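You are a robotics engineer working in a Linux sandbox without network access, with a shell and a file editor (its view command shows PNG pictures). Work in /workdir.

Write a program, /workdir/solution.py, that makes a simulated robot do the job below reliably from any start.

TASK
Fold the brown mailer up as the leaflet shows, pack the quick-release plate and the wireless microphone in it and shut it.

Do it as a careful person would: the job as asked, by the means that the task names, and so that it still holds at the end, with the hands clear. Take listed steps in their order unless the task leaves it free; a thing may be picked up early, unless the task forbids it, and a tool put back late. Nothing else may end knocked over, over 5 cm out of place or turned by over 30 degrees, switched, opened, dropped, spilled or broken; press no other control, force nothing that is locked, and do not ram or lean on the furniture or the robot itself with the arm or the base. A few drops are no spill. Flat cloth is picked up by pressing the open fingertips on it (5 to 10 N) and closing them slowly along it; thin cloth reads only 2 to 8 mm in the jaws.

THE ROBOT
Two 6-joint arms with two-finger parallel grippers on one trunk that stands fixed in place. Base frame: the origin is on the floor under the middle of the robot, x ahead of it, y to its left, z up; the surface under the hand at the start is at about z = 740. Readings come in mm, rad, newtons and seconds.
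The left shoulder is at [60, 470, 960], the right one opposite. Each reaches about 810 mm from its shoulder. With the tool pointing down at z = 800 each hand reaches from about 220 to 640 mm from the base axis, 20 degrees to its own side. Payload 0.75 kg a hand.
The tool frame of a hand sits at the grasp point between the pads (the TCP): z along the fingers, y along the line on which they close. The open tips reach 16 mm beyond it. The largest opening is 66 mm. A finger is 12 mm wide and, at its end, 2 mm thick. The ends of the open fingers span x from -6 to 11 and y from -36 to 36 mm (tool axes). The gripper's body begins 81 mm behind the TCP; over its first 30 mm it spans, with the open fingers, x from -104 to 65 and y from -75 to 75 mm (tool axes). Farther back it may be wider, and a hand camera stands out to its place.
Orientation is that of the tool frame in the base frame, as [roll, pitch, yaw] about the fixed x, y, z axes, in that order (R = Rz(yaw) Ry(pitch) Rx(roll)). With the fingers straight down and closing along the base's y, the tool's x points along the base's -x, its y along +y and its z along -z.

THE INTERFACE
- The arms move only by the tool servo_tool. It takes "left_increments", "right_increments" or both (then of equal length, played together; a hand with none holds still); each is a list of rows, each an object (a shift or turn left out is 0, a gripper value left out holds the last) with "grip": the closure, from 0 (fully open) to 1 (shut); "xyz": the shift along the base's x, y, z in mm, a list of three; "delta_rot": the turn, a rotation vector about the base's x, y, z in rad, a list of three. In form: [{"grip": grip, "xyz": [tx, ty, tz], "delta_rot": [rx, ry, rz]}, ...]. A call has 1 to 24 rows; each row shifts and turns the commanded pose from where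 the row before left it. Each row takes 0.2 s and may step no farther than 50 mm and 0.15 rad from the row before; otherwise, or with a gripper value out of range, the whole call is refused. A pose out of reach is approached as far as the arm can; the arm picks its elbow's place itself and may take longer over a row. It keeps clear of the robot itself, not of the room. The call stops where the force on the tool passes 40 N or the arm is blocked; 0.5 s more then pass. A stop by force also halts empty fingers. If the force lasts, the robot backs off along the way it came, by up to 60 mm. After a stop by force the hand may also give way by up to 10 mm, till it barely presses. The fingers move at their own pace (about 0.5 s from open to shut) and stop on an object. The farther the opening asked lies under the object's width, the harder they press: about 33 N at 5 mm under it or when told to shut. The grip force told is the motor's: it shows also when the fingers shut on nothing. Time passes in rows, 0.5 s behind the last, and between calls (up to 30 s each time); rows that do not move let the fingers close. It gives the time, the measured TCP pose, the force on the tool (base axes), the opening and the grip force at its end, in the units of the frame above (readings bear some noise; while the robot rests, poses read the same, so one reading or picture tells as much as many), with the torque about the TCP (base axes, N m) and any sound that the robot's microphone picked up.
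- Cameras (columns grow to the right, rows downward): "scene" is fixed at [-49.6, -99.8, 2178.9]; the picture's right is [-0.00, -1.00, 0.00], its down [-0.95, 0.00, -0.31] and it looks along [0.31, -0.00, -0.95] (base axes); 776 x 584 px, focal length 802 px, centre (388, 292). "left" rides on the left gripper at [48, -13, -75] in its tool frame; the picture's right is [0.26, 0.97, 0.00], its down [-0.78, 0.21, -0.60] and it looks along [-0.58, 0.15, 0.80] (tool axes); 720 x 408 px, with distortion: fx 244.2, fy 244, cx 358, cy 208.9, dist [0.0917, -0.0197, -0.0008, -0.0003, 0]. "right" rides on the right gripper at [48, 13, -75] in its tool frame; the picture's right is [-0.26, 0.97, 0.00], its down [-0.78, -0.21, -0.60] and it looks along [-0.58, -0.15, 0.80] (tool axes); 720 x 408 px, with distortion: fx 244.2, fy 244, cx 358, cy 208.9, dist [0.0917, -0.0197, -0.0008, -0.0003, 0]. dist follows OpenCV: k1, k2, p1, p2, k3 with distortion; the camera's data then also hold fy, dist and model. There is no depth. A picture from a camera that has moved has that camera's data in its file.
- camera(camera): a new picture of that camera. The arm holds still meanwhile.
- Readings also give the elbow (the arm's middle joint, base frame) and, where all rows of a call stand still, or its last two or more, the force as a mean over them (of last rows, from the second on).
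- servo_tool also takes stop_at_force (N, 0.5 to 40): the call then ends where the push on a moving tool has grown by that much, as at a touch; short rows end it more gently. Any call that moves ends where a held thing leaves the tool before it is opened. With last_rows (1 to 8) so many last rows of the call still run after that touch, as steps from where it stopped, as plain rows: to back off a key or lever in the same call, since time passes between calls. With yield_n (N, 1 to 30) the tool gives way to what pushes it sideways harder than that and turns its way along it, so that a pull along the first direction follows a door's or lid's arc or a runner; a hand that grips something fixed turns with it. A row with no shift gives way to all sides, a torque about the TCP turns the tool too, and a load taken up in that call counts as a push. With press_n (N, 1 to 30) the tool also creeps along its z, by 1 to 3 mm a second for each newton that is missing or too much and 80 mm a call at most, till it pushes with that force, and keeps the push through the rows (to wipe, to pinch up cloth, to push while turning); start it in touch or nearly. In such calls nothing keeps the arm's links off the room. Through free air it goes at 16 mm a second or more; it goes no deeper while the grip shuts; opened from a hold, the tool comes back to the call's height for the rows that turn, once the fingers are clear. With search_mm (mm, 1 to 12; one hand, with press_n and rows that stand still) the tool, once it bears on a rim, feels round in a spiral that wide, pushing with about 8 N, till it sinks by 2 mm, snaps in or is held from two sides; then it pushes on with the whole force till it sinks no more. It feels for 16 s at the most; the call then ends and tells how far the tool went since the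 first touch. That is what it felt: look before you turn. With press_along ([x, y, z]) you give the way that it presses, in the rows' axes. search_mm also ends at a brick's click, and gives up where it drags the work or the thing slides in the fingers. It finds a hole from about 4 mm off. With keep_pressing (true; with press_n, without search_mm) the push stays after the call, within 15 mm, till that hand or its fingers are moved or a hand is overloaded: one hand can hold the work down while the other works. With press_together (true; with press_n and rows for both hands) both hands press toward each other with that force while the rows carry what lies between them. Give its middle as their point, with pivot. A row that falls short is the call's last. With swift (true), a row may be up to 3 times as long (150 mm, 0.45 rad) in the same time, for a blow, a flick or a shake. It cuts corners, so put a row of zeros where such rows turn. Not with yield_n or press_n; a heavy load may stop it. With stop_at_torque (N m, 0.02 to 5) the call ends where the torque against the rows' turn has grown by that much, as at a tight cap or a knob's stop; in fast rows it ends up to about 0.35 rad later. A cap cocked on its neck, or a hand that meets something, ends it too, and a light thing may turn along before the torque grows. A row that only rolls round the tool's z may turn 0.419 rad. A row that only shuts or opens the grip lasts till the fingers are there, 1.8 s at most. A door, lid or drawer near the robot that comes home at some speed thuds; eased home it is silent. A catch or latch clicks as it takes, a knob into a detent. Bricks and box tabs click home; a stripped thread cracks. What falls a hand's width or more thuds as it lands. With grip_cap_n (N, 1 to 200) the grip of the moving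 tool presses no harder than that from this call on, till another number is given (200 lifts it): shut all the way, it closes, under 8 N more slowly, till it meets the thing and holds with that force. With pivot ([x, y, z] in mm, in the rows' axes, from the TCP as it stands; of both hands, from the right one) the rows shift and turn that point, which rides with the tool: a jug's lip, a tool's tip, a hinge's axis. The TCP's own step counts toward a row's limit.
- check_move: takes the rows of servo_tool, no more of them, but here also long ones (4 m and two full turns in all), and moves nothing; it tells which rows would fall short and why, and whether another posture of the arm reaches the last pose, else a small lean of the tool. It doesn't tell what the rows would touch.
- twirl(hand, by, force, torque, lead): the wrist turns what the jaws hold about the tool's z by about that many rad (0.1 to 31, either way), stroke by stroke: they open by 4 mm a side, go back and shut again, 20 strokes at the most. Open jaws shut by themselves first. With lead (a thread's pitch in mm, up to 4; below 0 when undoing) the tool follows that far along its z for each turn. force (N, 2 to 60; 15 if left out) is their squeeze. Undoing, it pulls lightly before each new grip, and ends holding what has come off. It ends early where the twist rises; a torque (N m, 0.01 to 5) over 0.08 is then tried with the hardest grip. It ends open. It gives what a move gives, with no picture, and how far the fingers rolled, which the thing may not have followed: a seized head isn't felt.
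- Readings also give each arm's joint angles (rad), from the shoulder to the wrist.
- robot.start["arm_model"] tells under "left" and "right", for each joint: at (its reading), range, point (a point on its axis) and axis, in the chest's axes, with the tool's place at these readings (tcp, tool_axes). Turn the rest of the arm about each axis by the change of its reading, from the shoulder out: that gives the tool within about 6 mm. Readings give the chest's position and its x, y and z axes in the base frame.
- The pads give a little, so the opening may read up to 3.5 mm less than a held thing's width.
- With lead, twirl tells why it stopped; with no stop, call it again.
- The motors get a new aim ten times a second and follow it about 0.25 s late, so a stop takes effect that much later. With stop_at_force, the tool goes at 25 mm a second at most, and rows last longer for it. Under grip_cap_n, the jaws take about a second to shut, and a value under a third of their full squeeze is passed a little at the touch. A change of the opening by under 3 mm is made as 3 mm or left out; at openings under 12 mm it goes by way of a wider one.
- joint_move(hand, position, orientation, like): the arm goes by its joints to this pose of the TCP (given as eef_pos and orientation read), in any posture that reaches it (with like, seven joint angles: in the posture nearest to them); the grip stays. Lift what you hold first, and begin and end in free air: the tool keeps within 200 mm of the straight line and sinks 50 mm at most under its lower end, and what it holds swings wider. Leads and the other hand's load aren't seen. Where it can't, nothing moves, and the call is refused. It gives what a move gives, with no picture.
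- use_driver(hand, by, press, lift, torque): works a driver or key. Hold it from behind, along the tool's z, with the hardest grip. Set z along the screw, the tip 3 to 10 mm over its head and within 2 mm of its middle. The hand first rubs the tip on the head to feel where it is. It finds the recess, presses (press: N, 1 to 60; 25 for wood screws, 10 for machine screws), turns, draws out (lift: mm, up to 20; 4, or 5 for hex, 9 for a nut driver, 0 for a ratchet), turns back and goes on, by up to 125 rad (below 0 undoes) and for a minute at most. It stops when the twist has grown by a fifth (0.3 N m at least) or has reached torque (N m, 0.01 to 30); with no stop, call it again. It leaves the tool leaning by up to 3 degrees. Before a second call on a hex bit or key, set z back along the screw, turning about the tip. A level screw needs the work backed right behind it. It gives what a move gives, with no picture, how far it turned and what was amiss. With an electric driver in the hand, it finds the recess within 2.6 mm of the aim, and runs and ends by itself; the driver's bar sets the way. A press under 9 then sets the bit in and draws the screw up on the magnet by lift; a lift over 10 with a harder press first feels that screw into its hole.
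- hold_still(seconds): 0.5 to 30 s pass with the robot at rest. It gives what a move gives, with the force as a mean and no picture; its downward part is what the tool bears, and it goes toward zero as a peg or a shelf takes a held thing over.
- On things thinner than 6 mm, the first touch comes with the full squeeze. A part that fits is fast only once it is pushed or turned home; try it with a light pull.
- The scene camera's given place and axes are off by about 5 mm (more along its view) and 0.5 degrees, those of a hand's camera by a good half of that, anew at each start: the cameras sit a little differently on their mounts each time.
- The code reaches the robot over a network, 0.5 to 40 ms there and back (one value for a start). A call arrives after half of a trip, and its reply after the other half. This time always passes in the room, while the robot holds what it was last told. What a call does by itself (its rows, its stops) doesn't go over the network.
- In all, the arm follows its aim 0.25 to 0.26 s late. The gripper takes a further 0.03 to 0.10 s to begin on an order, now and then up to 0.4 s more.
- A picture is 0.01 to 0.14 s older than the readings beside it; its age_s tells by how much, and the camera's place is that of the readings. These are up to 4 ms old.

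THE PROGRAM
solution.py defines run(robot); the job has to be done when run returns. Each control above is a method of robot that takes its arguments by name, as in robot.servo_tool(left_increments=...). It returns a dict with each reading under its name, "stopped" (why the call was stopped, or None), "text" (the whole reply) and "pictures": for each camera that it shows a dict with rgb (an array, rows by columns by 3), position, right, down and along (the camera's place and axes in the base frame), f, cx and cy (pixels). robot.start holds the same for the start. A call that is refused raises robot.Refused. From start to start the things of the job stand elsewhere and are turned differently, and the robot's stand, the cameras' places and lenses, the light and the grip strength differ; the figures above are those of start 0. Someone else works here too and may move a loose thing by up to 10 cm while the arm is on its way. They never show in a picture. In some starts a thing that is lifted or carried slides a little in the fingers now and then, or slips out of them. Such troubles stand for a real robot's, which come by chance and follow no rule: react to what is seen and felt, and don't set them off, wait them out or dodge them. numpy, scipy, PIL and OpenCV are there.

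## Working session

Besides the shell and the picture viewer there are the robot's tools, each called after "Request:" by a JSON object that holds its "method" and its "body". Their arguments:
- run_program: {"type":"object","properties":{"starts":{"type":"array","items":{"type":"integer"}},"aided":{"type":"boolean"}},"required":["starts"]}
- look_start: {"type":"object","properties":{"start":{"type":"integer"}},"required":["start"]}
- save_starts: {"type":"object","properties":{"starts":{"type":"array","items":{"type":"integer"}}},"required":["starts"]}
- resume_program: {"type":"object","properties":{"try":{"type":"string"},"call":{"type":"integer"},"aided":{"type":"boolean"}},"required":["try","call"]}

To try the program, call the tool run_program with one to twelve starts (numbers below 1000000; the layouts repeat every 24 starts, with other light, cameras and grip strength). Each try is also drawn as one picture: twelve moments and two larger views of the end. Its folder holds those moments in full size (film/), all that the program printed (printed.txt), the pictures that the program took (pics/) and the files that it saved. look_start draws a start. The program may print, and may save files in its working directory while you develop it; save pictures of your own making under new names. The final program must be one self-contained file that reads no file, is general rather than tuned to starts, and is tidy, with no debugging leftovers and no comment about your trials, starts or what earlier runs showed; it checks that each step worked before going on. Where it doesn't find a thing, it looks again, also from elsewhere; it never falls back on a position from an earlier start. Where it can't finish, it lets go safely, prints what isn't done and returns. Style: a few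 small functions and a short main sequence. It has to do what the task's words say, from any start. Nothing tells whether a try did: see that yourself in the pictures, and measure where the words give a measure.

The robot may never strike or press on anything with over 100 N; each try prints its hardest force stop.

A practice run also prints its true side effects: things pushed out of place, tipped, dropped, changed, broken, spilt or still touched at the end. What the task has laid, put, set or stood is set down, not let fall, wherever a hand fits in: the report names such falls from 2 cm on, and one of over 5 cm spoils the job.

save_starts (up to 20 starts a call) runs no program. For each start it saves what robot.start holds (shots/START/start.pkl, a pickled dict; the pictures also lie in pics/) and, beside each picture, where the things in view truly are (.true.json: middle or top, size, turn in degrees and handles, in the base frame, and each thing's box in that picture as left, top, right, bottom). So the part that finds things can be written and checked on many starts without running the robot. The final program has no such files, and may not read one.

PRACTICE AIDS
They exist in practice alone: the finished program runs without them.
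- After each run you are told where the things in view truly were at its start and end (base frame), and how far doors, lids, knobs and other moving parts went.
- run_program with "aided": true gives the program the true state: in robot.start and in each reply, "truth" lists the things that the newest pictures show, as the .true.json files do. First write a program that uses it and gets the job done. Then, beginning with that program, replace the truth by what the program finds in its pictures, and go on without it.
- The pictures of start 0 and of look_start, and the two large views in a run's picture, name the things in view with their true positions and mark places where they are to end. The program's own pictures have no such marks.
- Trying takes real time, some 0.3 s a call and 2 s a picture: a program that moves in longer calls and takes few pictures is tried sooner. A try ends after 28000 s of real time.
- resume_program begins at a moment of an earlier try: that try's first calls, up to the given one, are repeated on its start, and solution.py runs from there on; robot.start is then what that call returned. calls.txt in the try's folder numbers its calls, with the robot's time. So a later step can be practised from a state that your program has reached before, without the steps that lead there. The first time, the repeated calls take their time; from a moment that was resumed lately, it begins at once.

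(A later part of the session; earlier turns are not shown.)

```bash
cd /workdir && cat src/a_base.py src/b_arm.py src/c_things.py
```

```text
"""Folds a one-piece card mailer, packs a quick-release plate and a microphone in it and shuts it.

The flat blank serves as the target on which arms and cameras are calibrated. After that a jointed
model of the mailer is fitted to the edges in the pictures, to aim each fold and to check it.
Lengths are in mm and forces in N; folds and tool leans are in degrees, joints and yaws in rad.
"""
from collections import namedtuple
from contextlib import suppress
from functools import partial
from itertools import accumulate, product, starmap

import cv2
import numpy as np
from scipy.linalg import block_diag
from scipy.ndimage import gaussian_filter1d
from scipy.optimize import least_squares
from scipy.spatial.transform import Rotation

HANDS = ("left", "right")
SIDE = {"left": 1, "right": -1}
TABLE = 740.0
JAWS = 66.0
X, Y, Z = np.eye(3)
NONE = np.zeros(3)


class Snag(Exception):
    """Something did not go as it should."""


def unit(v):
    return np.asarray(v, float) / np.linalg.norm(v, axis=-1, keepdims=True)


def cos(degrees):
    return np.cos(np.radians(degrees))


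def sin(degrees):
    return np.sin(np.radians(degrees))


def blend(a, b, t):
    return a + (b - a) * t


def wrap(angle, period=2 * np.pi):
    return (angle + period / 2) % period - period / 2


def rotation(vector):
    return cv2.Rodrigues(np.asarray(vector, float))[0]


def turn(axis, degrees):
    return rotation(axis * np.radians(degrees))


def turn_between(a, b):
    return Rotation.from_matrix(b @ a.T).as_rotvec()


def tool_axes(pointing, closing):
    z = unit(pointing)
    y = unit(closing - z * (closing @ z))
    return np.c_[np.cross(y, z), y, z]


# ---------------------------------------------------------------- arms

Pose = namedtuple("Pose", "place axes gap push", defaults=(JAWS, NONE))

JOINTS = [0, 1, 3, 4, 5, 6]
WRIST = 200.0
COMPLIANCE = np.array([7, 2.8, 3.3, 10, 11, 10]) * 1e-6
SAG = np.array([0, 2.8, 1.4, 0, 0, 0]) * 1e-3
FRICTION = np.array([3.7, 2.6, 3.2, 3.5, 5, 3.5]) * 1e-3
MASSES = np.array([0, 0.8, 0.35, 0.4, 0.1, 0.85])
ZEROS, FLEX, SHIFT, LEAN, LENS_SHIFT, LENS_TURN = (slice(*s) for s in ((0, 6), (6, 10), (10, 13), (13, 15), (15, 18), (18, 21)))


def read_pose(reply, hand):
    return np.array(reply[hand + "_eef_pos"]), Rotation.from_euler("xyz", reply[hand + "_orientation"]).as_matrix()


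def camera_axes(picture):
    return np.c_[picture["right"], picture["down"], picture["along"]]


def between(a, b, t):
    axes = rotation(t * turn_between(a.axes, b.axes)) @ a.axes
    return Pose(blend(a.place, b.place, t), axes, blend(a.gap, b.gap, t), blend(a.push, b.push, t))


def gravity_torques(points, axes, tool):
    centres = np.r_[(points[:5] + points[1:]) / 2, [points[4] + tool @ [-15, 0, 110]]]
    moments = np.cumsum((MASSES[:, None] * centres)[::-1], axis=0)[::-1]
    levers = moments - np.cumsum(MASSES[::-1])[::-1, None] * points
    return 9.81e-3 * (axes[:, 1] * levers[:, 0] - axes[:, 0] * levers[:, 1])


class Arm:
    """One arm: its kinematics as read, its calibrated errors and what it was last told."""

    sizes = np.repeat([0.04, 0.004, 0.015, 6, 0.01, 3, 0.005], [6, 2, 2, 3, 2, 3, 3])

    def __init__(self, hand, start):
        model, chest = start["arm_model"][hand], np.array(start["chest position"])
        self.zero, axes, points, self.limits = (np.array(model[key])[JOINTS] for key in ("at", "axis", "point", "range"))
        self.axes, self.points = unit(axes), points + chest
        self.tool = np.array(model["tcp"]) + chest, Rotation.from_matrix(np.array(model["tool_axes"]).T).as_matrix()
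        self.twists = np.zeros((6, 4, 4))
        self.twists[:, :3, :3] = np.cross(np.eye(3), self.axes[:, None])
        self.twists[:, :3, 3] = np.cross(self.points, self.axes)
        self.told = place, tool = read_pose(start, hand)
        picture = start["pictures"][hand]
        self.lens = (picture["position"] - place) @ tool, tool.T @ camera_axes(picture)
        self.errors = np.zeros(len(self.sizes))
        self.rise = 0.0
        self.rest_at(np.array(start[hand + "_joint angles"])[JOINTS], JAWS)

    def rest_at(self, q, gap, way=0):
        self.q = self.bent = q
        self.way = np.zeros(6) + way
        self.goal = Pose(*self.tool_pose(q), gap)

    def forward(self, q):
        """The tool's place and axes and the joints' points and axes, as the motors tell them."""
        a = (q - self.zero)[:, None, None]
        steps = np.eye(4) + np.sin(a) * self.twists + (1 - np.cos(a)) * (self.twists @ self.twists)
        links = np.array(list(accumulate(steps, np.matmul)))
        turns, shifts = links[:, :3, :3], links[:, :3, 3]
        points = np.einsum("nij,nj->ni", turns, self.points) + shifts
        return turns[5] @ self.tool[0] + shifts[5], turns[5] @ self.tool[1], points, np.einsum("nij,nj->ni", turns, self.axes)

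    def inverse(self, place, tool, q):
        """The readings nearest to q for a pose as read, and by how much they miss it."""
        for _ in range(60):
            p, r, points, axes = self.forward(q)
            miss = np.r_[place - p, WRIST * turn_between(r, tool)]
            if np.abs(miss).max() < 0.02:
                break
            jacobian = np.c_[np.cross(axes, p - points), WRIST * axes]
            step = np.linalg.solve(jacobian @ jacobian.T + 25 * np.eye(6), jacobian @ miss)
            q = np.clip(q + step * min(1, 0.4 / np.abs(step).max()), *self.limits.T)
        return q, np.abs(miss).max()

    def corrected(self, q, errors):
        _, tool, points, axes = self.forward(q)
        flex = errors[FLEX] * gravity_torques(points, axes, tool)[1:5]
        place, tool, points, _ = self.forward(q + errors[ZEROS] + np.r_[0, flex, 0])
        lean = rotation(np.r_[errors[LEAN], 0])
        return lean @ (place - points[1]) + points[1] + errors[SHIFT], lean @ tool

    def tool_pose(self, q):
        place, tool = self.corrected(q, self.errors)
        return place - self.rise * Z, tool

    def camera_pose(self, q, errors):
        place, tool = self.corrected(q, errors)
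        return place + tool @ (self.lens[0] + errors[LENS_SHIFT]), tool @ rotation(errors[LENS_TURN]) @ self.lens[1]

    def solve(self, pose, q):
        """The readings nearest to q at which the tool truly has this pose, and by how much they miss it."""
        for _ in range(3):
            (place, tool), (p, r, _, _) = self.tool_pose(q), self.forward(q)
            q, miss = self.inverse(p + pose.place - place, pose.axes @ tool.T @ r, q)
        return q, miss

    def loads(self, q):
        _, tool, points, axes = self.forward(q)
        return np.r_[1, gravity_torques(points, axes, tool)[1:3], 1, 1, 1]

    def command(self, pose):
        """The joint command that reaches the pose and pushes as asked, in spite of sag and friction."""
        self.goal, self.q = pose, self.solve(pose, self.q)[0]
        place, tool, points, axes = self.forward(self.q)
        bent = self.q + COMPLIANCE * (np.cross(axes, place + 12 * tool[:, 2] - points) @ pose.push)
        self.way, self.bent = np.clip(self.way + (bent - self.bent) / 0.002, -1, 1), bent
        return bent + (self.way * FRICTION - SAG) * self.loads(self.q)

    def row(self, command, gap):
        place, tool = self.forward(command)[:2]
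        shift, spin = place - self.told[0], turn_between(self.told[1], tool)
        shift, spin = shift / max(1, np.linalg.norm(shift) / 49), spin / max(1, np.linalg.norm(spin) / 0.149)
        self.told = self.told[0] + shift, rotation(spin) @ self.told[1]
        return {"xyz": shift.tolist(), "delta_rot": spin.tolist(), "grip": float(np.clip(1 - gap / JAWS, 0, 1))}

    def rows_to(self, pose, step, squeeze):
        goal, norm = self.goal, np.linalg.norm
        return int(np.ceil(max(1, norm(pose.place - goal.place) / step, norm(turn_between(goal.axes, pose.axes)) / 0.1,
                               abs(pose.gap - goal.gap) / squeeze, norm(pose.push - goal.push) / 8)))

    def room(self, path, q):
        """How far the joints stay from their limits and from the stretched wrist along a path."""
        least = 0.5
        for (a, b), t in product(zip(path, path[1:]), (1 / 3, 2 / 3, 1)):
            q, miss = self.inverse(*between(a, b, t)[:2], q)
            least = min(least, abs(q[4]) - 0.1, (q - self.limits[:, 0]).min(), (self.limits[:, 1] - q).min())
            if miss > 1:
                return least - 1
        return least

    def posture(self, path):
        """The readings at the first pose of a path that leave most room for the rest of it."""
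        seeds = (np.r_[self.q[:3], wrist] for wrist in product((-1.5, 1.5), (1, -1), (-2, 0, 2)))
        found = {tuple(q.round(1)): q for q, miss in (self.solve(path[0], seed) for seed in seeds) if miss < 1}
        if not found:
            raise Snag("a pose is out of reach")
        return max(found.values(), key=lambda q: self.room(path, q) - 0.02 * np.abs(q - self.q).sum())


def standby(hand, pose):
    """The pose with the wrist drawn back to where the tool may swing freely."""
    return Pose(np.array([340, 340 * SIDE[hand], 1090]) + WRIST * pose.axes[:, 2], pose.axes, pose.gap)


class Rig:
    """Moves both arms. Paths are given as {hand: [Pose, ...]}."""

    def __init__(self, robot):
        self.robot, self.reply = robot, robot.start
        self.arms = {hand: Arm(hand, robot.start) for hand in HANDS}
        self.post = Post(robot.start["pictures"]["scene"])
        self.working, self.heard, self.certainty = set(), "", None

    def reading(self, hand):
        return self.arms[hand].inverse(*read_pose(self.reply, hand), np.array(self.reply[hand + "_joint angles"])[JOINTS])[0]

    def offset(self, hand):
        """How far the tool stands from where it should be."""
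        arm = self.arms[hand]
        return arm.tool_pose(self.reading(hand))[0] - arm.goal.place

    def width(self, hand):
        return self.reply[hand + "_width"]

    def take_in(self, reply):
        """Keeps the readings of a move and returns why it ended early, if it did."""
        self.reply = reply
        self.heard += reply.get("heard") or ""
        return reply.get("stopped") or next((key for key in reply if "reach" in key), None)

    def halt(self, reason):
        for hand, arm in self.arms.items():
            arm.told = read_pose(self.reply, hand)
            arm.rest_at(self.reading(hand), arm.goal.gap)
        raise Snag(reason)

    def order(self, hand, command):
        arm = self.arms[hand]
        place, tool = arm.forward(command)[:2]
        stop = self.take_in(self.robot.joint_move(hand=hand, position=place.tolist(), like=np.insert(command, 2, 0).tolist(),
                                                  orientation=Rotation.from_matrix(tool).as_euler("xyz").tolist()))
        arm.told = place, tool
        if stop:
            self.halt(stop)

    def swing(self, hand, q, halvings=2):
        """Goes by the joints, in halves if the whole way is refused."""
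        arm = self.arms[hand]
        try:
            self.order(hand, q)
        except self.robot.Refused as refusal:
            if not halvings:
                raise Snag(f"the {hand} arm finds no way") from refusal
            self.swing(hand, (arm.q + q) / 2, halvings - 1)
            self.swing(hand, q, halvings - 1)
        else:
            arm.rest_at(q, arm.goal.gap, np.sign(q - arm.q))

    def move(self, paths, step=12, squeeze=JAWS, cap=None):
        """Leads the hands along their paths together, by at most `step` and `squeeze` mm a row."""
        rows = {hand: [] for hand in paths}
        for poses in zip(*paths.values()):
            count = max(self.arms[hand].rows_to(pose, step, squeeze) for hand, pose in zip(paths, poses))
            for hand, pose in zip(paths, poses):
                arm = self.arms[hand]
                steps = [between(arm.goal, pose, (k + 1) / count) for k in range(count)]
                rows[hand] += [(arm.command(p), p.gap) for p in steps]
        while any(rows.values()):
            done = self.play({hand: part[:24] for hand, part in rows.items()}, {"grip_cap_n": cap} if cap else {})
            rows = {hand: part[done:] for hand, part in rows.items()}

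    def play(self, rows, options):
        """Sends one call and returns how many of its rows were run."""
        increments = {hand + "_increments": [self.arms[hand].row(*row) for row in part] for hand, part in rows.items()}
        stop = self.take_in(self.robot.servo_tool(**increments, **options))
        if not stop:
            return 24
        if "left the tool" not in stop:
            self.halt(stop)
        done = int(stop.split("row ")[1].split()[0].strip(":"))
        with suppress(self.robot.Refused):
            for hand, part in rows.items():
                self.order(hand, part[done - 1][0])
            return done
        self.halt(stop)

    def enter(self, paths):
        """Brings hands from standby to the first poses of their paths."""
        for hand, path in paths.items():
            self.swing(hand, self.arms[hand].posture([standby(hand, path[0])] + path))
        self.working.update(paths)
        self.move({hand: path[:1] for hand, path in paths.items()}, step=40)

    def rest(self, hands=HANDS):
        ends = {hand: standby(hand, self.arms[hand].goal) for hand in HANDS if hand in hands}
        self.move({hand: [end, end._replace(gap=JAWS)] for hand, end in ends.items()}, step=40)
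        self.working -= set(ends)

    def withdraw(self):
        """Lets go and draws the working hands back to standby, in several goes if they are caught."""
        for _, hand in product(range(3), HANDS):
            if hand in self.working:
                place, axes = self.arms[hand].goal[:2]
                loose = Pose(place, axes, min(JAWS, self.width(hand) + 20))
                with suppress(Snag):
                    self.move({hand: [loose, loose, loose._replace(place=place - 60 * axes[:, 2] + 40 * Z)]}, step=16, cap=200)
                    self.rest(hand)

    def pinch(self, paths):
        """Shuts the jaws at the given poses and makes sure that card is between them."""
        self.move({hand: 3 * path for hand, path in paths.items()}, squeeze=10)
        if min(map(self.width, paths)) < 0.8:
            raise Snag("the jaws have missed the card")

    def touch(self, paths):
        """Feels for what lies at the ends of the paths, and corrects the arms' heights by it."""
        self.move({hand: path[:-1] for hand, path in paths.items()})
        for _ in range(3):
            self.move({hand: [path[-1]._replace(place=path[-1].place - 3 * Z)] for hand, path in paths.items()}, step=8)
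            heights = {hand: np.clip(self.offset(hand)[2] - 3, -4, 4) for hand in paths}
            for hand, height in heights.items():
                arm = self.arms[hand]
                arm.rise += height
                arm.goal = arm.goal._replace(place=arm.goal.place - height * Z)
            if min(heights.values()) > -2:
                return


# ---------------------------------------------------------------- things

Panel = namedtuple("Panel", "parent hinge axis outline")
Aim = namedtuple("Aim", "tip axes gap finger push", defaults=(0, 0, NONE))


def mirrored(half):
    return half + [(-u, v) for u, v in half[::-1] if u]


def slab(width, length):
    return {"base": Panel(None, NONE, X, mirrored([(width / 2, length / 2), (width / 2, -length / 2)]))}


def mailer_panels():
    """The flat blank, with u to the right and v toward the lid. Outlines run clockwise."""
    panels = slab(196.4, 123)
    panels["front"] = Panel("base", -61.5 * Y, -X, mirrored([(95, -61.5), (95, -124.3), (10, -124.3), (7, -117.2), (0, -114.3)]))
    panels["back"] = Panel("base", 61.5 * Y, X, mirrored([(95, 124.5), (95, 61.5)]))
    panels["lid"] = Panel("back", 124.5 * Y, X, mirrored([(87.3, 244.3), (87.3, 124.5)]))
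    panels["tuck"] = Panel("lid", 244.3 * Y, X, mirrored([(61, 301.7), (69, 300), (75.5, 295.5), (79.8, 289), (81.3, 281), (81.3, 244.3)]))
    ear = [(95, 124), (128, 120), (151.5, 106), (151.5, 68), (148.5, 65.3), (95, 65.3)]
    wing = [(87.3, 237.3), (140.2, 219), (140.2, 176), (130, 161.5), (120.5, 150), (108.5, 137), (98, 130), (87.3, 127)]
    inner = [(168, 59), (228, 55), (228, 45), (231, 43), (231, 23), (228, 21)]
    for side, out in (("left ", -1), ("right ", 1)):
        for name, parent, outline in (
                ("front ear", "front", [(u, -v) for u, v in ear[::-1]]), ("back ear", "back", ear), ("wing", "lid", wing),
                ("outer", "base", [(98.2, 63.5), (161.3, 63.5), (161.3, -63.5), (98.2, -63.5)]),
                ("top", side + "outer", [(161.3, 59), (168, 59), (168, -59), (161.3, -59)]),
                ("inner", side + "top", inner + [(u, -v) for u, v in inner[::-1]])):
            panels[side + name] = Panel(parent, out * outline[0][0] * X, -out * Y, [(out * u, v) for u, v in outline[::out]])
    return panels


def edge_samples(outline, spacing=6):
    """Points along an outline, each with the direction of its edge."""
    corners = np.c_[outline, np.zeros(len(outline))]
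    for a, b in zip(corners, np.roll(corners, -1, axis=0)):
        length = np.linalg.norm(b - a)
        count = int(max(1, (length - 4) / spacing)) * (length > 7)
        for k in range(count):
            yield a + unit(b - a) * (2 + (length - 4) * (k + 0.5) / count), unit(b - a)


def card_contrast(step):
    return step @ [0.83, 0.67, -1.25]


def blue_contrast(step):
    return step @ [-0.5, 0, 0.5]


def dark_contrast(step):
    return step @ [-0.2, -0.2, -0.2]


class Thing:
    """Flat panels hinged to each other, and where and how they are believed to lie.

    `contrast` tells how much a step in log colour, from outside to inside, looks like the thing's outline.
    `marks` are the outlines of pale patches printed on its top, `plains` those of plain patches beside them.
    """

    def __init__(self, name, panels, thickness, contrast, marks=(), plains=()):
        self.name, self.panels, self.thickness, self.contrast = name, panels, thickness, contrast
        self.marks, self.plains, self.pose, self.misses = marks, plains, np.zeros(3), []
        self.folds = dict.fromkeys(panels, 0.0)
        samples = [(k, *sample) for k, panel in enumerate(panels.values()) for sample in edge_samples(panel.outline)]
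        samples += [(0, point + Z * thickness / 2, -along) for mark in marks for point, along in edge_samples(mark)]
        self.owners, self.samples, self.tangents = map(np.array, zip(*samples))
        self.printed = self.samples[:, 2] > 0
        self.chart = np.full((640, 640), -1, np.int16)
        for k, panel in enumerate(panels.values()):
            cv2.fillPoly(self.chart, [np.int32(16 * (np.array(panel.outline) + 320))], k, shift=4)

    def frames(self):
        """For each panel, the turn and the shift that take it from the flat to where it is."""
        frames = {None: (rotation(self.pose[2] * Z), np.r_[self.pose[:2], TABLE + self.thickness / 2])}
        for name, panel in self.panels.items():
            axes, origin = frames[panel.parent]
            folded = axes @ turn(panel.axis, self.folds[name])
            frames[name] = folded, origin + (axes - folded) @ panel.hinge
        return tuple(map(np.array, zip(*list(frames.values())[1:])))

    def points(self):
        axes, origins = self.frames()
        return np.einsum("nij,nj->ni", axes[self.owners], self.samples) + origins[self.owners]

    def first_hits(self, eye, points):
        """Which panel (or -1) the rays from the eye through the points meet first, and how far beyond the points."""
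        axes, origins = self.frames()
        starts, rays = np.einsum("ki,kij->kj", eye - origins, axes)[:, None], unit(points - eye) @ axes
        depths = -starts[..., 2] / (rays[..., 2] + 1e-9)
        u, v, _ = np.clip(starts + depths[..., None] * rays + 320.5, 0, 639).astype(int).transpose(2, 0, 1)
        depths[(self.chart[v, u] != np.arange(len(axes))[:, None]) | (depths < 0)] = np.inf
        nearest = depths.min(axis=0)
        return np.where(np.isinf(nearest), -1, depths.argmin(axis=0)), nearest - np.linalg.norm(points - eye, axis=1)

    def edges(self, eye):
        """The samples that lie on edges seen from the eye: their numbers, places and directions, and which are outline."""
        (axes, origins), points = self.frames(), self.points()
        normals = axes[self.owners, :, 2]
        tangents = np.einsum("nij,nj->ni", axes[self.owners], self.tangents)
        outward, rays = np.cross(normals, tangents), unit(points - eye)
        facing = np.sum(rays * normals, axis=1, keepdims=True)
        across = unit(np.cross(rays, tangents)) * np.sign(facing)
        rims = points + normals * (np.sign(np.sum(across * normals, axis=1)) * ~self.printed)[:, None] * self.thickness / 2
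        behind, depth = self.first_hits(eye, rims + 2 * across)
        parallel, apart = (np.abs(np.sum(axes[behind, :, 2] * v, axis=1)) for v in (normals, points - origins[behind]))
        flush = (behind >= 0) & (parallel > 0.96) & (apart < 8)
        seen = (self.first_hits(eye, points - 2 * outward)[0] == self.owners) & (depth > -6) & ~flush & (np.abs(facing[:, 0]) > 0.1)
        seen |= self.printed
        return np.flatnonzero(seen), rims[seen], tangents[seen], across[seen], ((behind < 0) | self.printed)[seen]

    def paths(self, hands, *aims, pose=None):
        """Turns aims for the right fingertips, in the thing's frame, into paths. The left hand mirrors them."""
        x, y, yaw = self.pose if pose is None else pose

        def reach(aim, side):
            frame = rotation(yaw * Z) * [-side, 1, 1]
            place = aim.tip - aim.axes @ [4, aim.finger * aim.gap / 2, 16]
            return Pose(frame @ place + [x, y, TABLE], frame @ aim.axes * [1, -side, 1], aim.gap, frame @ aim.push)
        return {hand: [reach(aim, SIDE[hand]) for aim in aims] for hand in HANDS if hand in hands}


def make_things():
    marks = [mirrored([(17, -14.5), (17, -19.5)]), mirrored([(16, 21), (16, 9)])]
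    plains = [mirrored([(20, 4), (20, -9)]), *([(u - 3, 24), (u + 3, 24), (u + 3, -24), (u - 3, -24)] for u in (-26, 26))]
    return (Thing("the mailer", mailer_panels(), 3, card_contrast),
            {"left": Thing("the quick-release plate", slab(50, 90), 17, blue_contrast),
             "right": Thing("the microphone", slab(46, 50), 18, dark_contrast, marks, plains)})
```

```bash
cd /workdir && sed -n 1,400p src/e_steps.py
```

```text
# ---------------------------------------------------------------- looking about

SURVEY = [(1.0, 0.1, 1.7, 0.0, 1.8, -0.4), (0.3, 0.0, 1.6, -0.3, 1.5, -1.6), (0.6, 0.3, 1.6, -0.5, 1.1, -0.8),
          (0.5, -0.3, 1.9, 0.4, 1.6, 0.1), (0.8, 0.0, 1.8, -0.3, 1.7, 0.6), (0.2, 0.5, 1.2, 0.4, 1.2, 1.6)]
CLOSE_UPS = [(0.9, 0.7, 1.2, -0.1, 1.4, -0.7), (1.2, 0.8, 1.4, -1.6, 1.1, -1.9), (0.8, 0.3, 2.0, 0.7, 0.3, 0.3),
             (0.4, -0.5, 2.4, 1.3, 0.4, 0.1), (0.2, 0.4, 2.3, 2.0, 1.6, -0.3), (0.1, 0.2, 2.5, 1.9, 1.3, 0.8),
             (1.1, 0.8, 1.0, 0.1, 1.1, 2.4), (0.6, 1.0, 0.8, 0.9, 1.3, 1.9)]
LOOKS = [(0.4, 0.0, 2.1, 1.0, 1.0, -0.6), (0.6, 0.5, 1.1, 0.3, 1.7, -1.3)]
STANDBY = (0.4, 0.0, 2.2, 0.0, 1.0, 0.4)


def tour(rig, postures):
    """Pictures from each hand in each of the postures, and one from the fixed camera."""
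    views = []
    for hand in HANDS:
        for q in postures:
            rig.swing(hand, np.array(q))
            views.append(View(rig, hand))
        rig.swing(hand, np.array(STANDBY))
    return views + [View(rig, "scene")]


def survey(rig, box, items):
    """Finds the blank, calibrates the robot on it and finds the items."""
    rig.rest()
    views = []
    for postures in (SURVEY, LOOKS):
        views += tour(rig, postures)
        _, box.pose[:] = next(places(views, box, 12, 1))
        if len(calibrate(rig, views, box)) >= 6:
            locate(views, items["left"], [])
            locate(views, items["right"], [items["left"].pose])
            return
    raise Snag("the flat mailer is not to be seen")


def look(rig, box, angles, shapes=({},)):
    """Brings the model of the mailer up to date, its other folds as in the shape that fits best.

    Returns by how much the folds fall short of the angles expected.
    """
    views, pose, folds = [], box.pose.copy(), box.folds
    for postures in (LOOKS, SURVEY):
        views += tour(rig, postures)
        findings = []
        for shape in shapes:
            box.pose[:], box.folds = pose, {**folds, **angles, **shape}
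            if track(views, box, angles) > 0.25:
                findings.append((support(views, box), box.pose.copy(), box.folds))
        if findings:
            _, box.pose[:], box.folds = max(findings, key=lambda finding: finding[0])
            return max((angle - box.folds[name] for name, angle in angles.items()), default=0)
    raise Snag("the mailer is not to be seen")


def attempt(rig, action, *arguments):
    """Runs an action and backs off if it snags. Tells whether it ran to its end."""
    try:
        action(rig, *arguments)
    except Snag as snag:
        print("Backing off:", snag)
        rig.withdraw()
        return False
    return True


def fold(rig, box, action, angles):
    """Repeats an action until a look shows the folds at their angles."""
    for _ in range(3):
        attempt(rig, action, box)
        if look(rig, box, angles) < 10:
            return
    raise Snag("the card does not stay folded")


# ---------------------------------------------------------------- sliding the blank

UPRIGHT = tool_axes(-Z, -X)
SPOTS = {"back": np.array([320, 0, -np.pi / 2]), "front": np.array([432, 0, -np.pi / 2])}
TURNING_SPOT = np.array([390, 30])
FOLDING_X, SHUTTING_X = 395, 378


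def other(hand):
    return HANDS[hand == "left"]


def leaning(inward, nod=0):
    return turn(Y, inward) @ turn(X, nod) @ UPRIGHT


def backed(aim, distance):
    return aim._replace(tip=aim.tip - distance * aim.axes[:, 2])


def placed(pose, point):
    return pose[:2] + rotation(pose[2] * Z)[:2, :2] @ point


def drag(rig, box, goal):
    """Presses a fingertip of each hand on the flat card, and slides and turns the mailer in one stroke."""
    spin = wrap(goal[2] - box.pose[2])

    def fingers(z, shifted, turned):
        middle = blend(placed(box.pose, spot), placed(goal, spot), shifted)
        return box.paths(HANDS, Aim((130, 0, z), leaning(6)), pose=(*middle, spin * (turned - 0.5) - np.pi / 2))

    def awkwardness(spot):
        stance = np.array([*placed(box.pose, spot), -spin / 2 - np.pi / 2])
        tips = np.array([(*placed(stance, point), TABLE) for point in product((-142, -118, 118, 142), (-12, 12))])
        return np.linalg.norm(stance[:2] - (350, 0)) + 500 * np.any(np.abs(box.first_hits(1e4 * Z, tips)[1]) > 8)
    spot = min(product(range(-80, 81, 10), range(-30, -20 if box.folds["back"] > 20 else 90, 10)), key=awkwardness)
    way = [fingers(3, *progress) for progress in [(0, 0)] + [(1.08, t) for t in np.linspace(0, 1.1, 5)]]
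    rig.enter({hand: fingers(70, 0, 0)[hand] + way[-1][hand] for hand in HANDS})
    rig.touch({hand: fingers(25, 0, 0)[hand] + way[0][hand] for hand in HANDS})
    paths = {hand: [way[0][hand][0]._replace(push=-10 * Z)] for hand in HANDS}
    for hand, (a, b) in product(HANDS, zip(way, way[1:])):
        shift = b[hand][0].place - a[hand][0].place
        push = 5.5 * shift / max(10, np.linalg.norm(shift)) - 10 * Z
        paths[hand] += [a[hand][0]._replace(push=push), b[hand][0]._replace(push=push)]
    rig.move({hand: paths[hand] + way[-1][hand] + fingers(70, 1.08, 1.1)[hand] for hand in HANDS}, step=9)
    rig.rest()
    box.pose[:] = goal


def square(rig, box, goal, slack=1):
    """Drags the mailer into place. A large turn is made in parts, on a spot with room for it."""
    for _ in range(12):
        spin = wrap(goal[2] - box.pose[2])
        if np.all(np.abs([*(box.pose - goal)[:2], spin]) < slack * np.array([7, 6, 0.035])):
            return
        yaw = box.pose[2] + spin / (1 + abs(spin) // 0.87)
        attempt(rig, drag, box, goal if abs(spin) < 0.87 else np.r_[placed(np.r_[TURNING_SPOT, yaw], (0, -55)), yaw])
        look(rig, box, {})
    raise Snag("the mailer does not slide into place")


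def line_up(rig, box):
    """Lays the blank straight before the robot and calibrates the arms on it in their working postures."""
    square(rig, box, SPOTS["back"])
    calibrate(rig, tour(rig, LOOKS + CLOSE_UPS), box)


# ---------------------------------------------------------------- walls and ears

WALLS = {"front": -1, "back": 1}


def both_sides(name, angle):
    return {f"{hand} {name}": angle for hand in HANDS}


def pry(rig, box, hinge, edge, v, angle):
    """Squeezes two opposite flat flaps by their edges, lifts them and bends them up."""
    def at(u, z, lean=2):
        return Aim((u, v, z), leaning(lean))

    def arc(angle, wider=0):
        radius = edge - hinge - np.interp(angle, (10, 40), (8, 10)) + wider
        return at(hinge + radius * cos(angle), 1.5 + radius * sin(angle), 2 + 0.4 * angle)
    rig.enter(box.paths(HANDS, at(edge + 25, 90), arc(angle)))
    rig.touch(box.paths(HANDS, at(edge + 12, 25), at(edge + 10, 0)))
    rig.move(box.paths(HANDS, at(edge + 10, -1), at(edge - 4, -0.5)), step=4)
    rig.move(box.paths(HANDS, *map(arc, np.linspace(6, angle, 8))), step=8)
    rig.move(box.paths(HANDS, arc(0.6 * angle, 14), arc(0.3 * angle, 32), at(edge + 35, 40), at(edge + 35, 100)))
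    rig.rest()


def pry_ears(rig, box, wall):
    pry(rig, box, 95, 151.5, 88 * WALLS[wall], 50)


def pry_inner_walls(rig, box):
    pry(rig, box, 168, 228, 0, 60)


def on_ear(wall, wall_angle, ear_angle, up, along):
    """A point on the right ear of a wall, and the directions up the wall, along the ear and out of its face."""
    side = WALLS[wall]
    upward, inward = cos(wall_angle) * side * Y + sin(wall_angle) * Z, cos(wall_angle) * Z - sin(wall_angle) * side * Y
    lengthwise, face = cos(ear_angle) * X + sin(ear_angle) * inward, sin(ear_angle) * X - cos(ear_angle) * inward
    return np.array([95, 61.5 * side, 1.5]) + up * upward + along * lengthwise, upward, lengthwise, face


def bend_ears(rig, box, wall):
    """Slips a finger under each lifted ear of a wall, pinches the ears and bends them up."""
    def pinch(angle, gap=0):
        tip, _, lengthwise, face = on_ear(wall, 0, angle, 24, 34)
        return Aim(tip, tool_axes(-lengthwise, -face), gap)
    around = pinch(43, 50)
    before = around._replace(tip=around.tip + (25, 0, 3))
    rig.enter(box.paths(HANDS, backed(before, 60), around, pinch(90)))
    rig.move(box.paths(HANDS, before, around), step=8)
    rig.pinch(box.paths(HANDS, pinch(43)))
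    rig.move(box.paths(HANDS, *map(pinch, (56, 72, 90, 90, 70, 52)), pinch(46, 30), backed(pinch(46, 30), 70)))
    rig.rest()


def roll_wall(rig, box, wall):
    """Pinches both raised ears, rolls their wall far enough over for it to stay up and draws the mailer home by them."""
    def pinch(angle, ear, press=0, gap=0):
        tip, upward, lengthwise, face = on_ear(wall, angle, ear, 26, 20)
        slant = np.interp(angle, (22, 60), (22, 30))
        return Aim(tip, tool_axes(-cos(slant) * lengthwise - sin(slant) * upward, -WALLS[wall] * face), gap, 0, -press * Z)
    first = pinch(22, 42)
    near, around = (first._replace(tip=on_ear(wall, 0, ear, 26, 20)[0], gap=34) for ear in (48, 52))
    bend = [pinch(angle, ear, 3) for angle, ear in ((35, 34), (48, 24), (60, 15), (75, 7.5), (90, 0), (105, -5), (120, -10), (130, -14), (140, -17))]
    back = [pinch(angle, ear, 2) for angle, ear in ((125, -12), (110, -6), (95, 0), (80, 0), (68, 0))]
    rig.enter(box.paths(HANDS, backed(near, 90), first, *bend))
    rig.move(box.paths(HANDS, backed(near, 45), around))
    rig.pinch(box.paths(HANDS, first))
    rig.move(box.paths(HANDS, *bend))
    rig.move(box.paths(HANDS, *back))
    box.pose[0] = min(box.pose[0], FOLDING_X)
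    rig.move(box.paths(HANDS, pinch(68, 0, 1), pinch(68, 0, gap=30), backed(pinch(68, 0, gap=30), 70)))
    rig.rest()


def raise_wall(rig, box, wall):
    """Bends up the ears of a wall to serve as handles, and raises the wall by them."""
    ears = partial(both_sides, wall + " ear")
    stages = ((33, roll_wall, {wall: 65, **ears(0)}), (11, bend_ears, ears(43)), (-90, pry_ears, ears(22)))
    for slack in (1, 2, 2, 2) * 2:
        square(rig, box, SPOTS[wall], slack)
        action, angles = next(stage for least, *stage in stages if min(box.folds[ear] for ear in ears(0)) > least)
        attempt(rig, action, box, wall)
        look(rig, box, angles)
        if box.folds[wall] > 45:
            return
    raise Snag("the wall does not stay up")


def on_floor(u, z, press=0):
    return Aim((u, 0, z), turn(Y, 18) @ tool_axes(-Z, Y), JAWS, 0, -press * Z)


def hold_floor(rig, box, hand, u):
    rig.enter(box.paths(hand, on_floor(u, 110), on_floor(u, 3)))
    rig.move(box.paths(hand, on_floor(u, 20), on_floor(u, 3), on_floor(u, 3, 18)), step=16)


def free_floor(rig, box, hand, u):
    rig.move(box.paths(hand, on_floor(u, 3), on_floor(u, 130)), step=25)
    rig.rest(hand)


def fold_ears(rig, box, hand):
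    """Pushes the two ears of one side in, well past square, while the other hand holds the floor down."""
    def at(wall, angle, push=0, along=44, up=28, off=8):
        tip, _, _, face = on_ear(wall, box.folds[wall], angle, up, along)
        heading = -20 if wall == "back" else np.interp(angle, (20, 110, 150), (-6, 0, 12))
        behind = cos(heading) * X + sin(heading) * Y + 1.1 * Z
        return Aim(tip + off * face, tool_axes(-behind, np.cross(Z, behind)), 0, 0, -push * face)
    hold_floor(rig, box, other(hand), -8)
    rig.enter(box.paths(hand, at("front", 0, along=90, up=70, off=20), *(at(wall, angle) for wall in WALLS for angle in (0, 170))))
    approaches = {"front": [at("front", 0, along=70, up=40, off=27)],
                  "back": [at("back", 0, along=100, up=50, off=-40), at("back", 0, along=82, up=35, off=27)]}
    for wall, approach in approaches.items():
        rig.move(box.paths(hand, *approach, at(wall, 0, off=27)), step=25)
        rig.move(box.paths(hand, *(at(wall, angle, 2.5, up=np.interp(angle, (90, 150), (28, 10))) for angle in range(10, 171, 20))))
        rig.move(box.paths(hand, *(at(wall, angle, up=10) for angle in (145, 120, 100, 80)),
                           at(wall, 76, up=14, off=20), at(wall, 72, off=45)), step=16)
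    rig.move(box.paths(hand, at("back", 70, off=60), at("back", 70, up=90, off=120)), step=25)
    rig.rest(hand)
    free_floor(rig, box, other(hand), -8)


# ---------------------------------------------------------------- side walls

TURNING_DOWN = (67, 45, 0, 36, 7, 260), (68, 32, 0, 34, 4), (69, 21, 0, 33, 2)


def on_side(u, z, lean, gap=0, push=0, way=270, v=-3):
    """The inner fingertip at the right side wall, pushing along a direction in the plane of u and z."""
    axes = leaning(lean, np.interp(lean, (0, 12, 25, 45), (26, 23, 8, 0)))
    return Aim((u, v, z), axes, gap, 1, push * (cos(way) * X + sin(way) * Z))


def on_rim(z, gap=0, press=0, lean=-3, u=95):
    return Aim((u, -6, z), leaning(lean, 26), gap, 0, -press * Z)


def on_crest(z, press=0):
    """The shut fingertips with their blunt edge across the rolled wall."""
    return Aim((95, -3, z), turn(Z, 20) @ turn(X, 26) @ tool_axes(-Z, Y), 0, 0, -press * Z)


def under(outer, inner, along, push=0, off=3):
    """The fingertips under the inner wall of a side with these folds, so far along from the top strip."""
    slope = outer + inner
    u = 98.2 + 69.8 * cos(outer) + along * cos(slope) + off * sin(slope)
    z = 1.5 + 69.8 * sin(outer) + along * sin(slope) - off * cos(slope)
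    return on_side(u, z, 45, 0, push, slope + 90, -6)


def raise_side(rig, box, hand):
    """Gets a fingertip under the lifted inner wall and pushes the whole side upright."""
    up = [(0, 35, 42, 1), (10, 48, 40, 3), (25, 50, 38, 3), (45, 50, 36, 3), (65, 52, 34, 3), (80, 54, 33, 4), (90, 55, 32, 6)]
    rig.enter(box.paths(hand, under(0, 40, 110, off=30), under(0, 27, 60, off=20), under(*up[-1]), on_side(67, 45, 0), on_rim(15), on_crest(68)))
    rig.move(box.paths(hand, under(0, 27, 80, off=22), under(0, 27, 55, off=14), under(0, 27, 48, off=10)), step=16)
    rig.move(box.paths(hand, *starmap(under, up)), step=8)


def on_ears(u, z, gap, press=0):
    axes = tool_axes(-cos(24) * X - sin(24) * Z, -Y)
    return Aim(np.array([u, 2, z]) - axes @ [10, 0, -21], axes, gap, 0, -press * Z)


def clamp_ears(rig, box, hand):
    """Presses the ears of one side down with the open jaws, which stands the front and back walls up."""
    rig.enter(box.paths(hand, on_ears(130, 120, JAWS), on_ears(100, 66, JAWS), on_ears(96, 52, 0)))
    rig.move(box.paths(hand, on_ears(100, 80, JAWS), on_ears(100, 66, JAWS), on_ears(100, 65, JAWS, 8)))
    rig.move(box.paths(hand, on_ears(98, 61, 40, 10), on_ears(96, 55, 14, 12), on_ears(96, 54, 8, 12)), squeeze=5.3)


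def free_ears(rig, box, hand):
    rig.move(box.paths(hand, on_ears(96, 56, 8), on_ears(100, 85, 8), on_ears(130, 130, 8)), step=16)
    rig.rest(hand)


def roll_over(rig, box, hand):
    """Sets the finger close to the top strip, so that both of its creases give, and rolls the inner wall over."""
    def go(*stages, aim=on_side, **pace):
        rig.move(box.paths(hand, *starmap(aim, stages)), **pace)
    go((75, 40, 33), (55, 30, 33), (35, 24, 33), (35, 24, 9), aim=under)
    go((47, 24, 9), (60, 26, 9, 2), (75, 29, 9, 3), (90, 33, 9, 4), aim=under, step=6)
    go((94, 79, 15, 0, 4, 205), (94, 79, 15, 44, 4, 205), step=6, squeeze=4)
    go((90, 77, 15, 44, 15, 215), (85, 73, 12, 44, 22, 226), step=2.5)
    go((80, 68, 8, 44, 18, 232), (72, 58, 4, 40, 11, 245), *TURNING_DOWN, step=5)


def roll_again(rig, box, hand):
    """Sweeps a rolled side that has sprung open upright with the outer finger, and turns it down with the inner one."""
    def behind(outer, lean, gap=JAWS, push=0, off=2):
        tip, inward = (98.2 + 48 * cos(outer) + off, -3, 48 * sin(outer)), cos(outer) * Z - sin(outer) * X
        return Aim(tip, leaning(lean, 27 - lean / 2.5), gap, -1, push * inward)
    outer = min(box.folds[hand + " outer"], 85)
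    way = [behind(outer, 50, off=12), behind(outer, 50), behind(90, 35, push=5), behind(90, 20, 50, 5), behind(90, 5, 40)]
    way += starmap(on_side, TURNING_DOWN)
    rig.enter(box.paths(hand, behind(outer, 50, off=55), *way, on_rim(15), on_crest(68)))
    rig.move(box.paths(hand, *way), step=6)


def close_side(rig, box, hand):
    """Pinches the rolled wall shut, in several bites if its tabs drag on the floor."""
    for z in (20, 15, 15, 15):
        rig.move(box.paths(hand, on_side(80, z, 0, 21), on_rim(z, 10), *[on_rim(z)] * 3), step=5, squeeze=4)
        if 6 < rig.width(hand) < 14:
            return
    raise Snag("the side has not rolled over")


def clicked(rig):
    return rig.heard.count("click") >= 2


def seat_tabs(rig, box, hand):
    """Draws the tabs of the rolled wall into their slots, and presses on its top unless both have clicked."""
    def go(*aims, **pace):
        rig.move(box.paths(hand, *aims), **pace)
    for cap in (8, 14):
        close_side(rig, box, hand)
        go(on_rim(19, 0, 8), *(on_rim(z, 0, 12) for z in (18, 17, 14, 11)), cap=cap)
        go(*[on_rim(14, 0, 10, 0)] * 3, cap=200)
        if clicked(rig):
            break
    go(on_rim(14, lean=0), on_rim(14, 33, lean=0), on_rim(88, 33, lean=0), step=20, squeeze=8)
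    if not clicked(rig):
        go(on_crest(88), on_crest(69), on_crest(68, 24), on_crest(68, 24), on_crest(69), on_crest(88), step=5)


def roll_first_side(rig, box, hand):
    """Rolls up a side while the other hand holds the floor, and then the ears across the box."""
    helper, fresh = other(hand), not box.folds[hand + " top"]
    if fresh:
        hold_floor(rig, box, helper, 15)
        raise_side(rig, box, hand)
        free_floor(rig, box, helper, 15)
    clamp_ears(rig, box, helper)
    (roll_over if fresh else roll_again)(rig, box, hand)
    seat_tabs(rig, box, hand)
    free_ears(rig, box, helper)
    rig.rest(hand)


def roll_second_side(rig, box, hand):
    """Rolls up a side while the other hand holds the box by the locked one."""
    helper, fresh = other(hand), not box.folds[hand + " top"]
    rig.enter(box.paths(helper, on_rim(110, 33, lean=0), on_rim(14, lean=0)))
    rig.move(box.paths(helper, on_rim(16, 33, lean=0)), step=16)
    rig.pinch(box.paths(helper, on_rim(16, lean=0)))
    rig.move(box.paths(helper, on_rim(14, 0, 10, 0)))
    if fresh:
        raise_side(rig, box, hand)
        box.pose[1] += rig.offset(helper)[1]
    (roll_over if fresh else roll_again)(rig, box, hand)
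    seat_tabs(rig, box, hand)
    rig.move(box.paths(helper, on_rim(14, lean=0), on_rim(14, 33, lean=0), on_rim(100, 33, lean=0)), step=20, squeeze=8)
```

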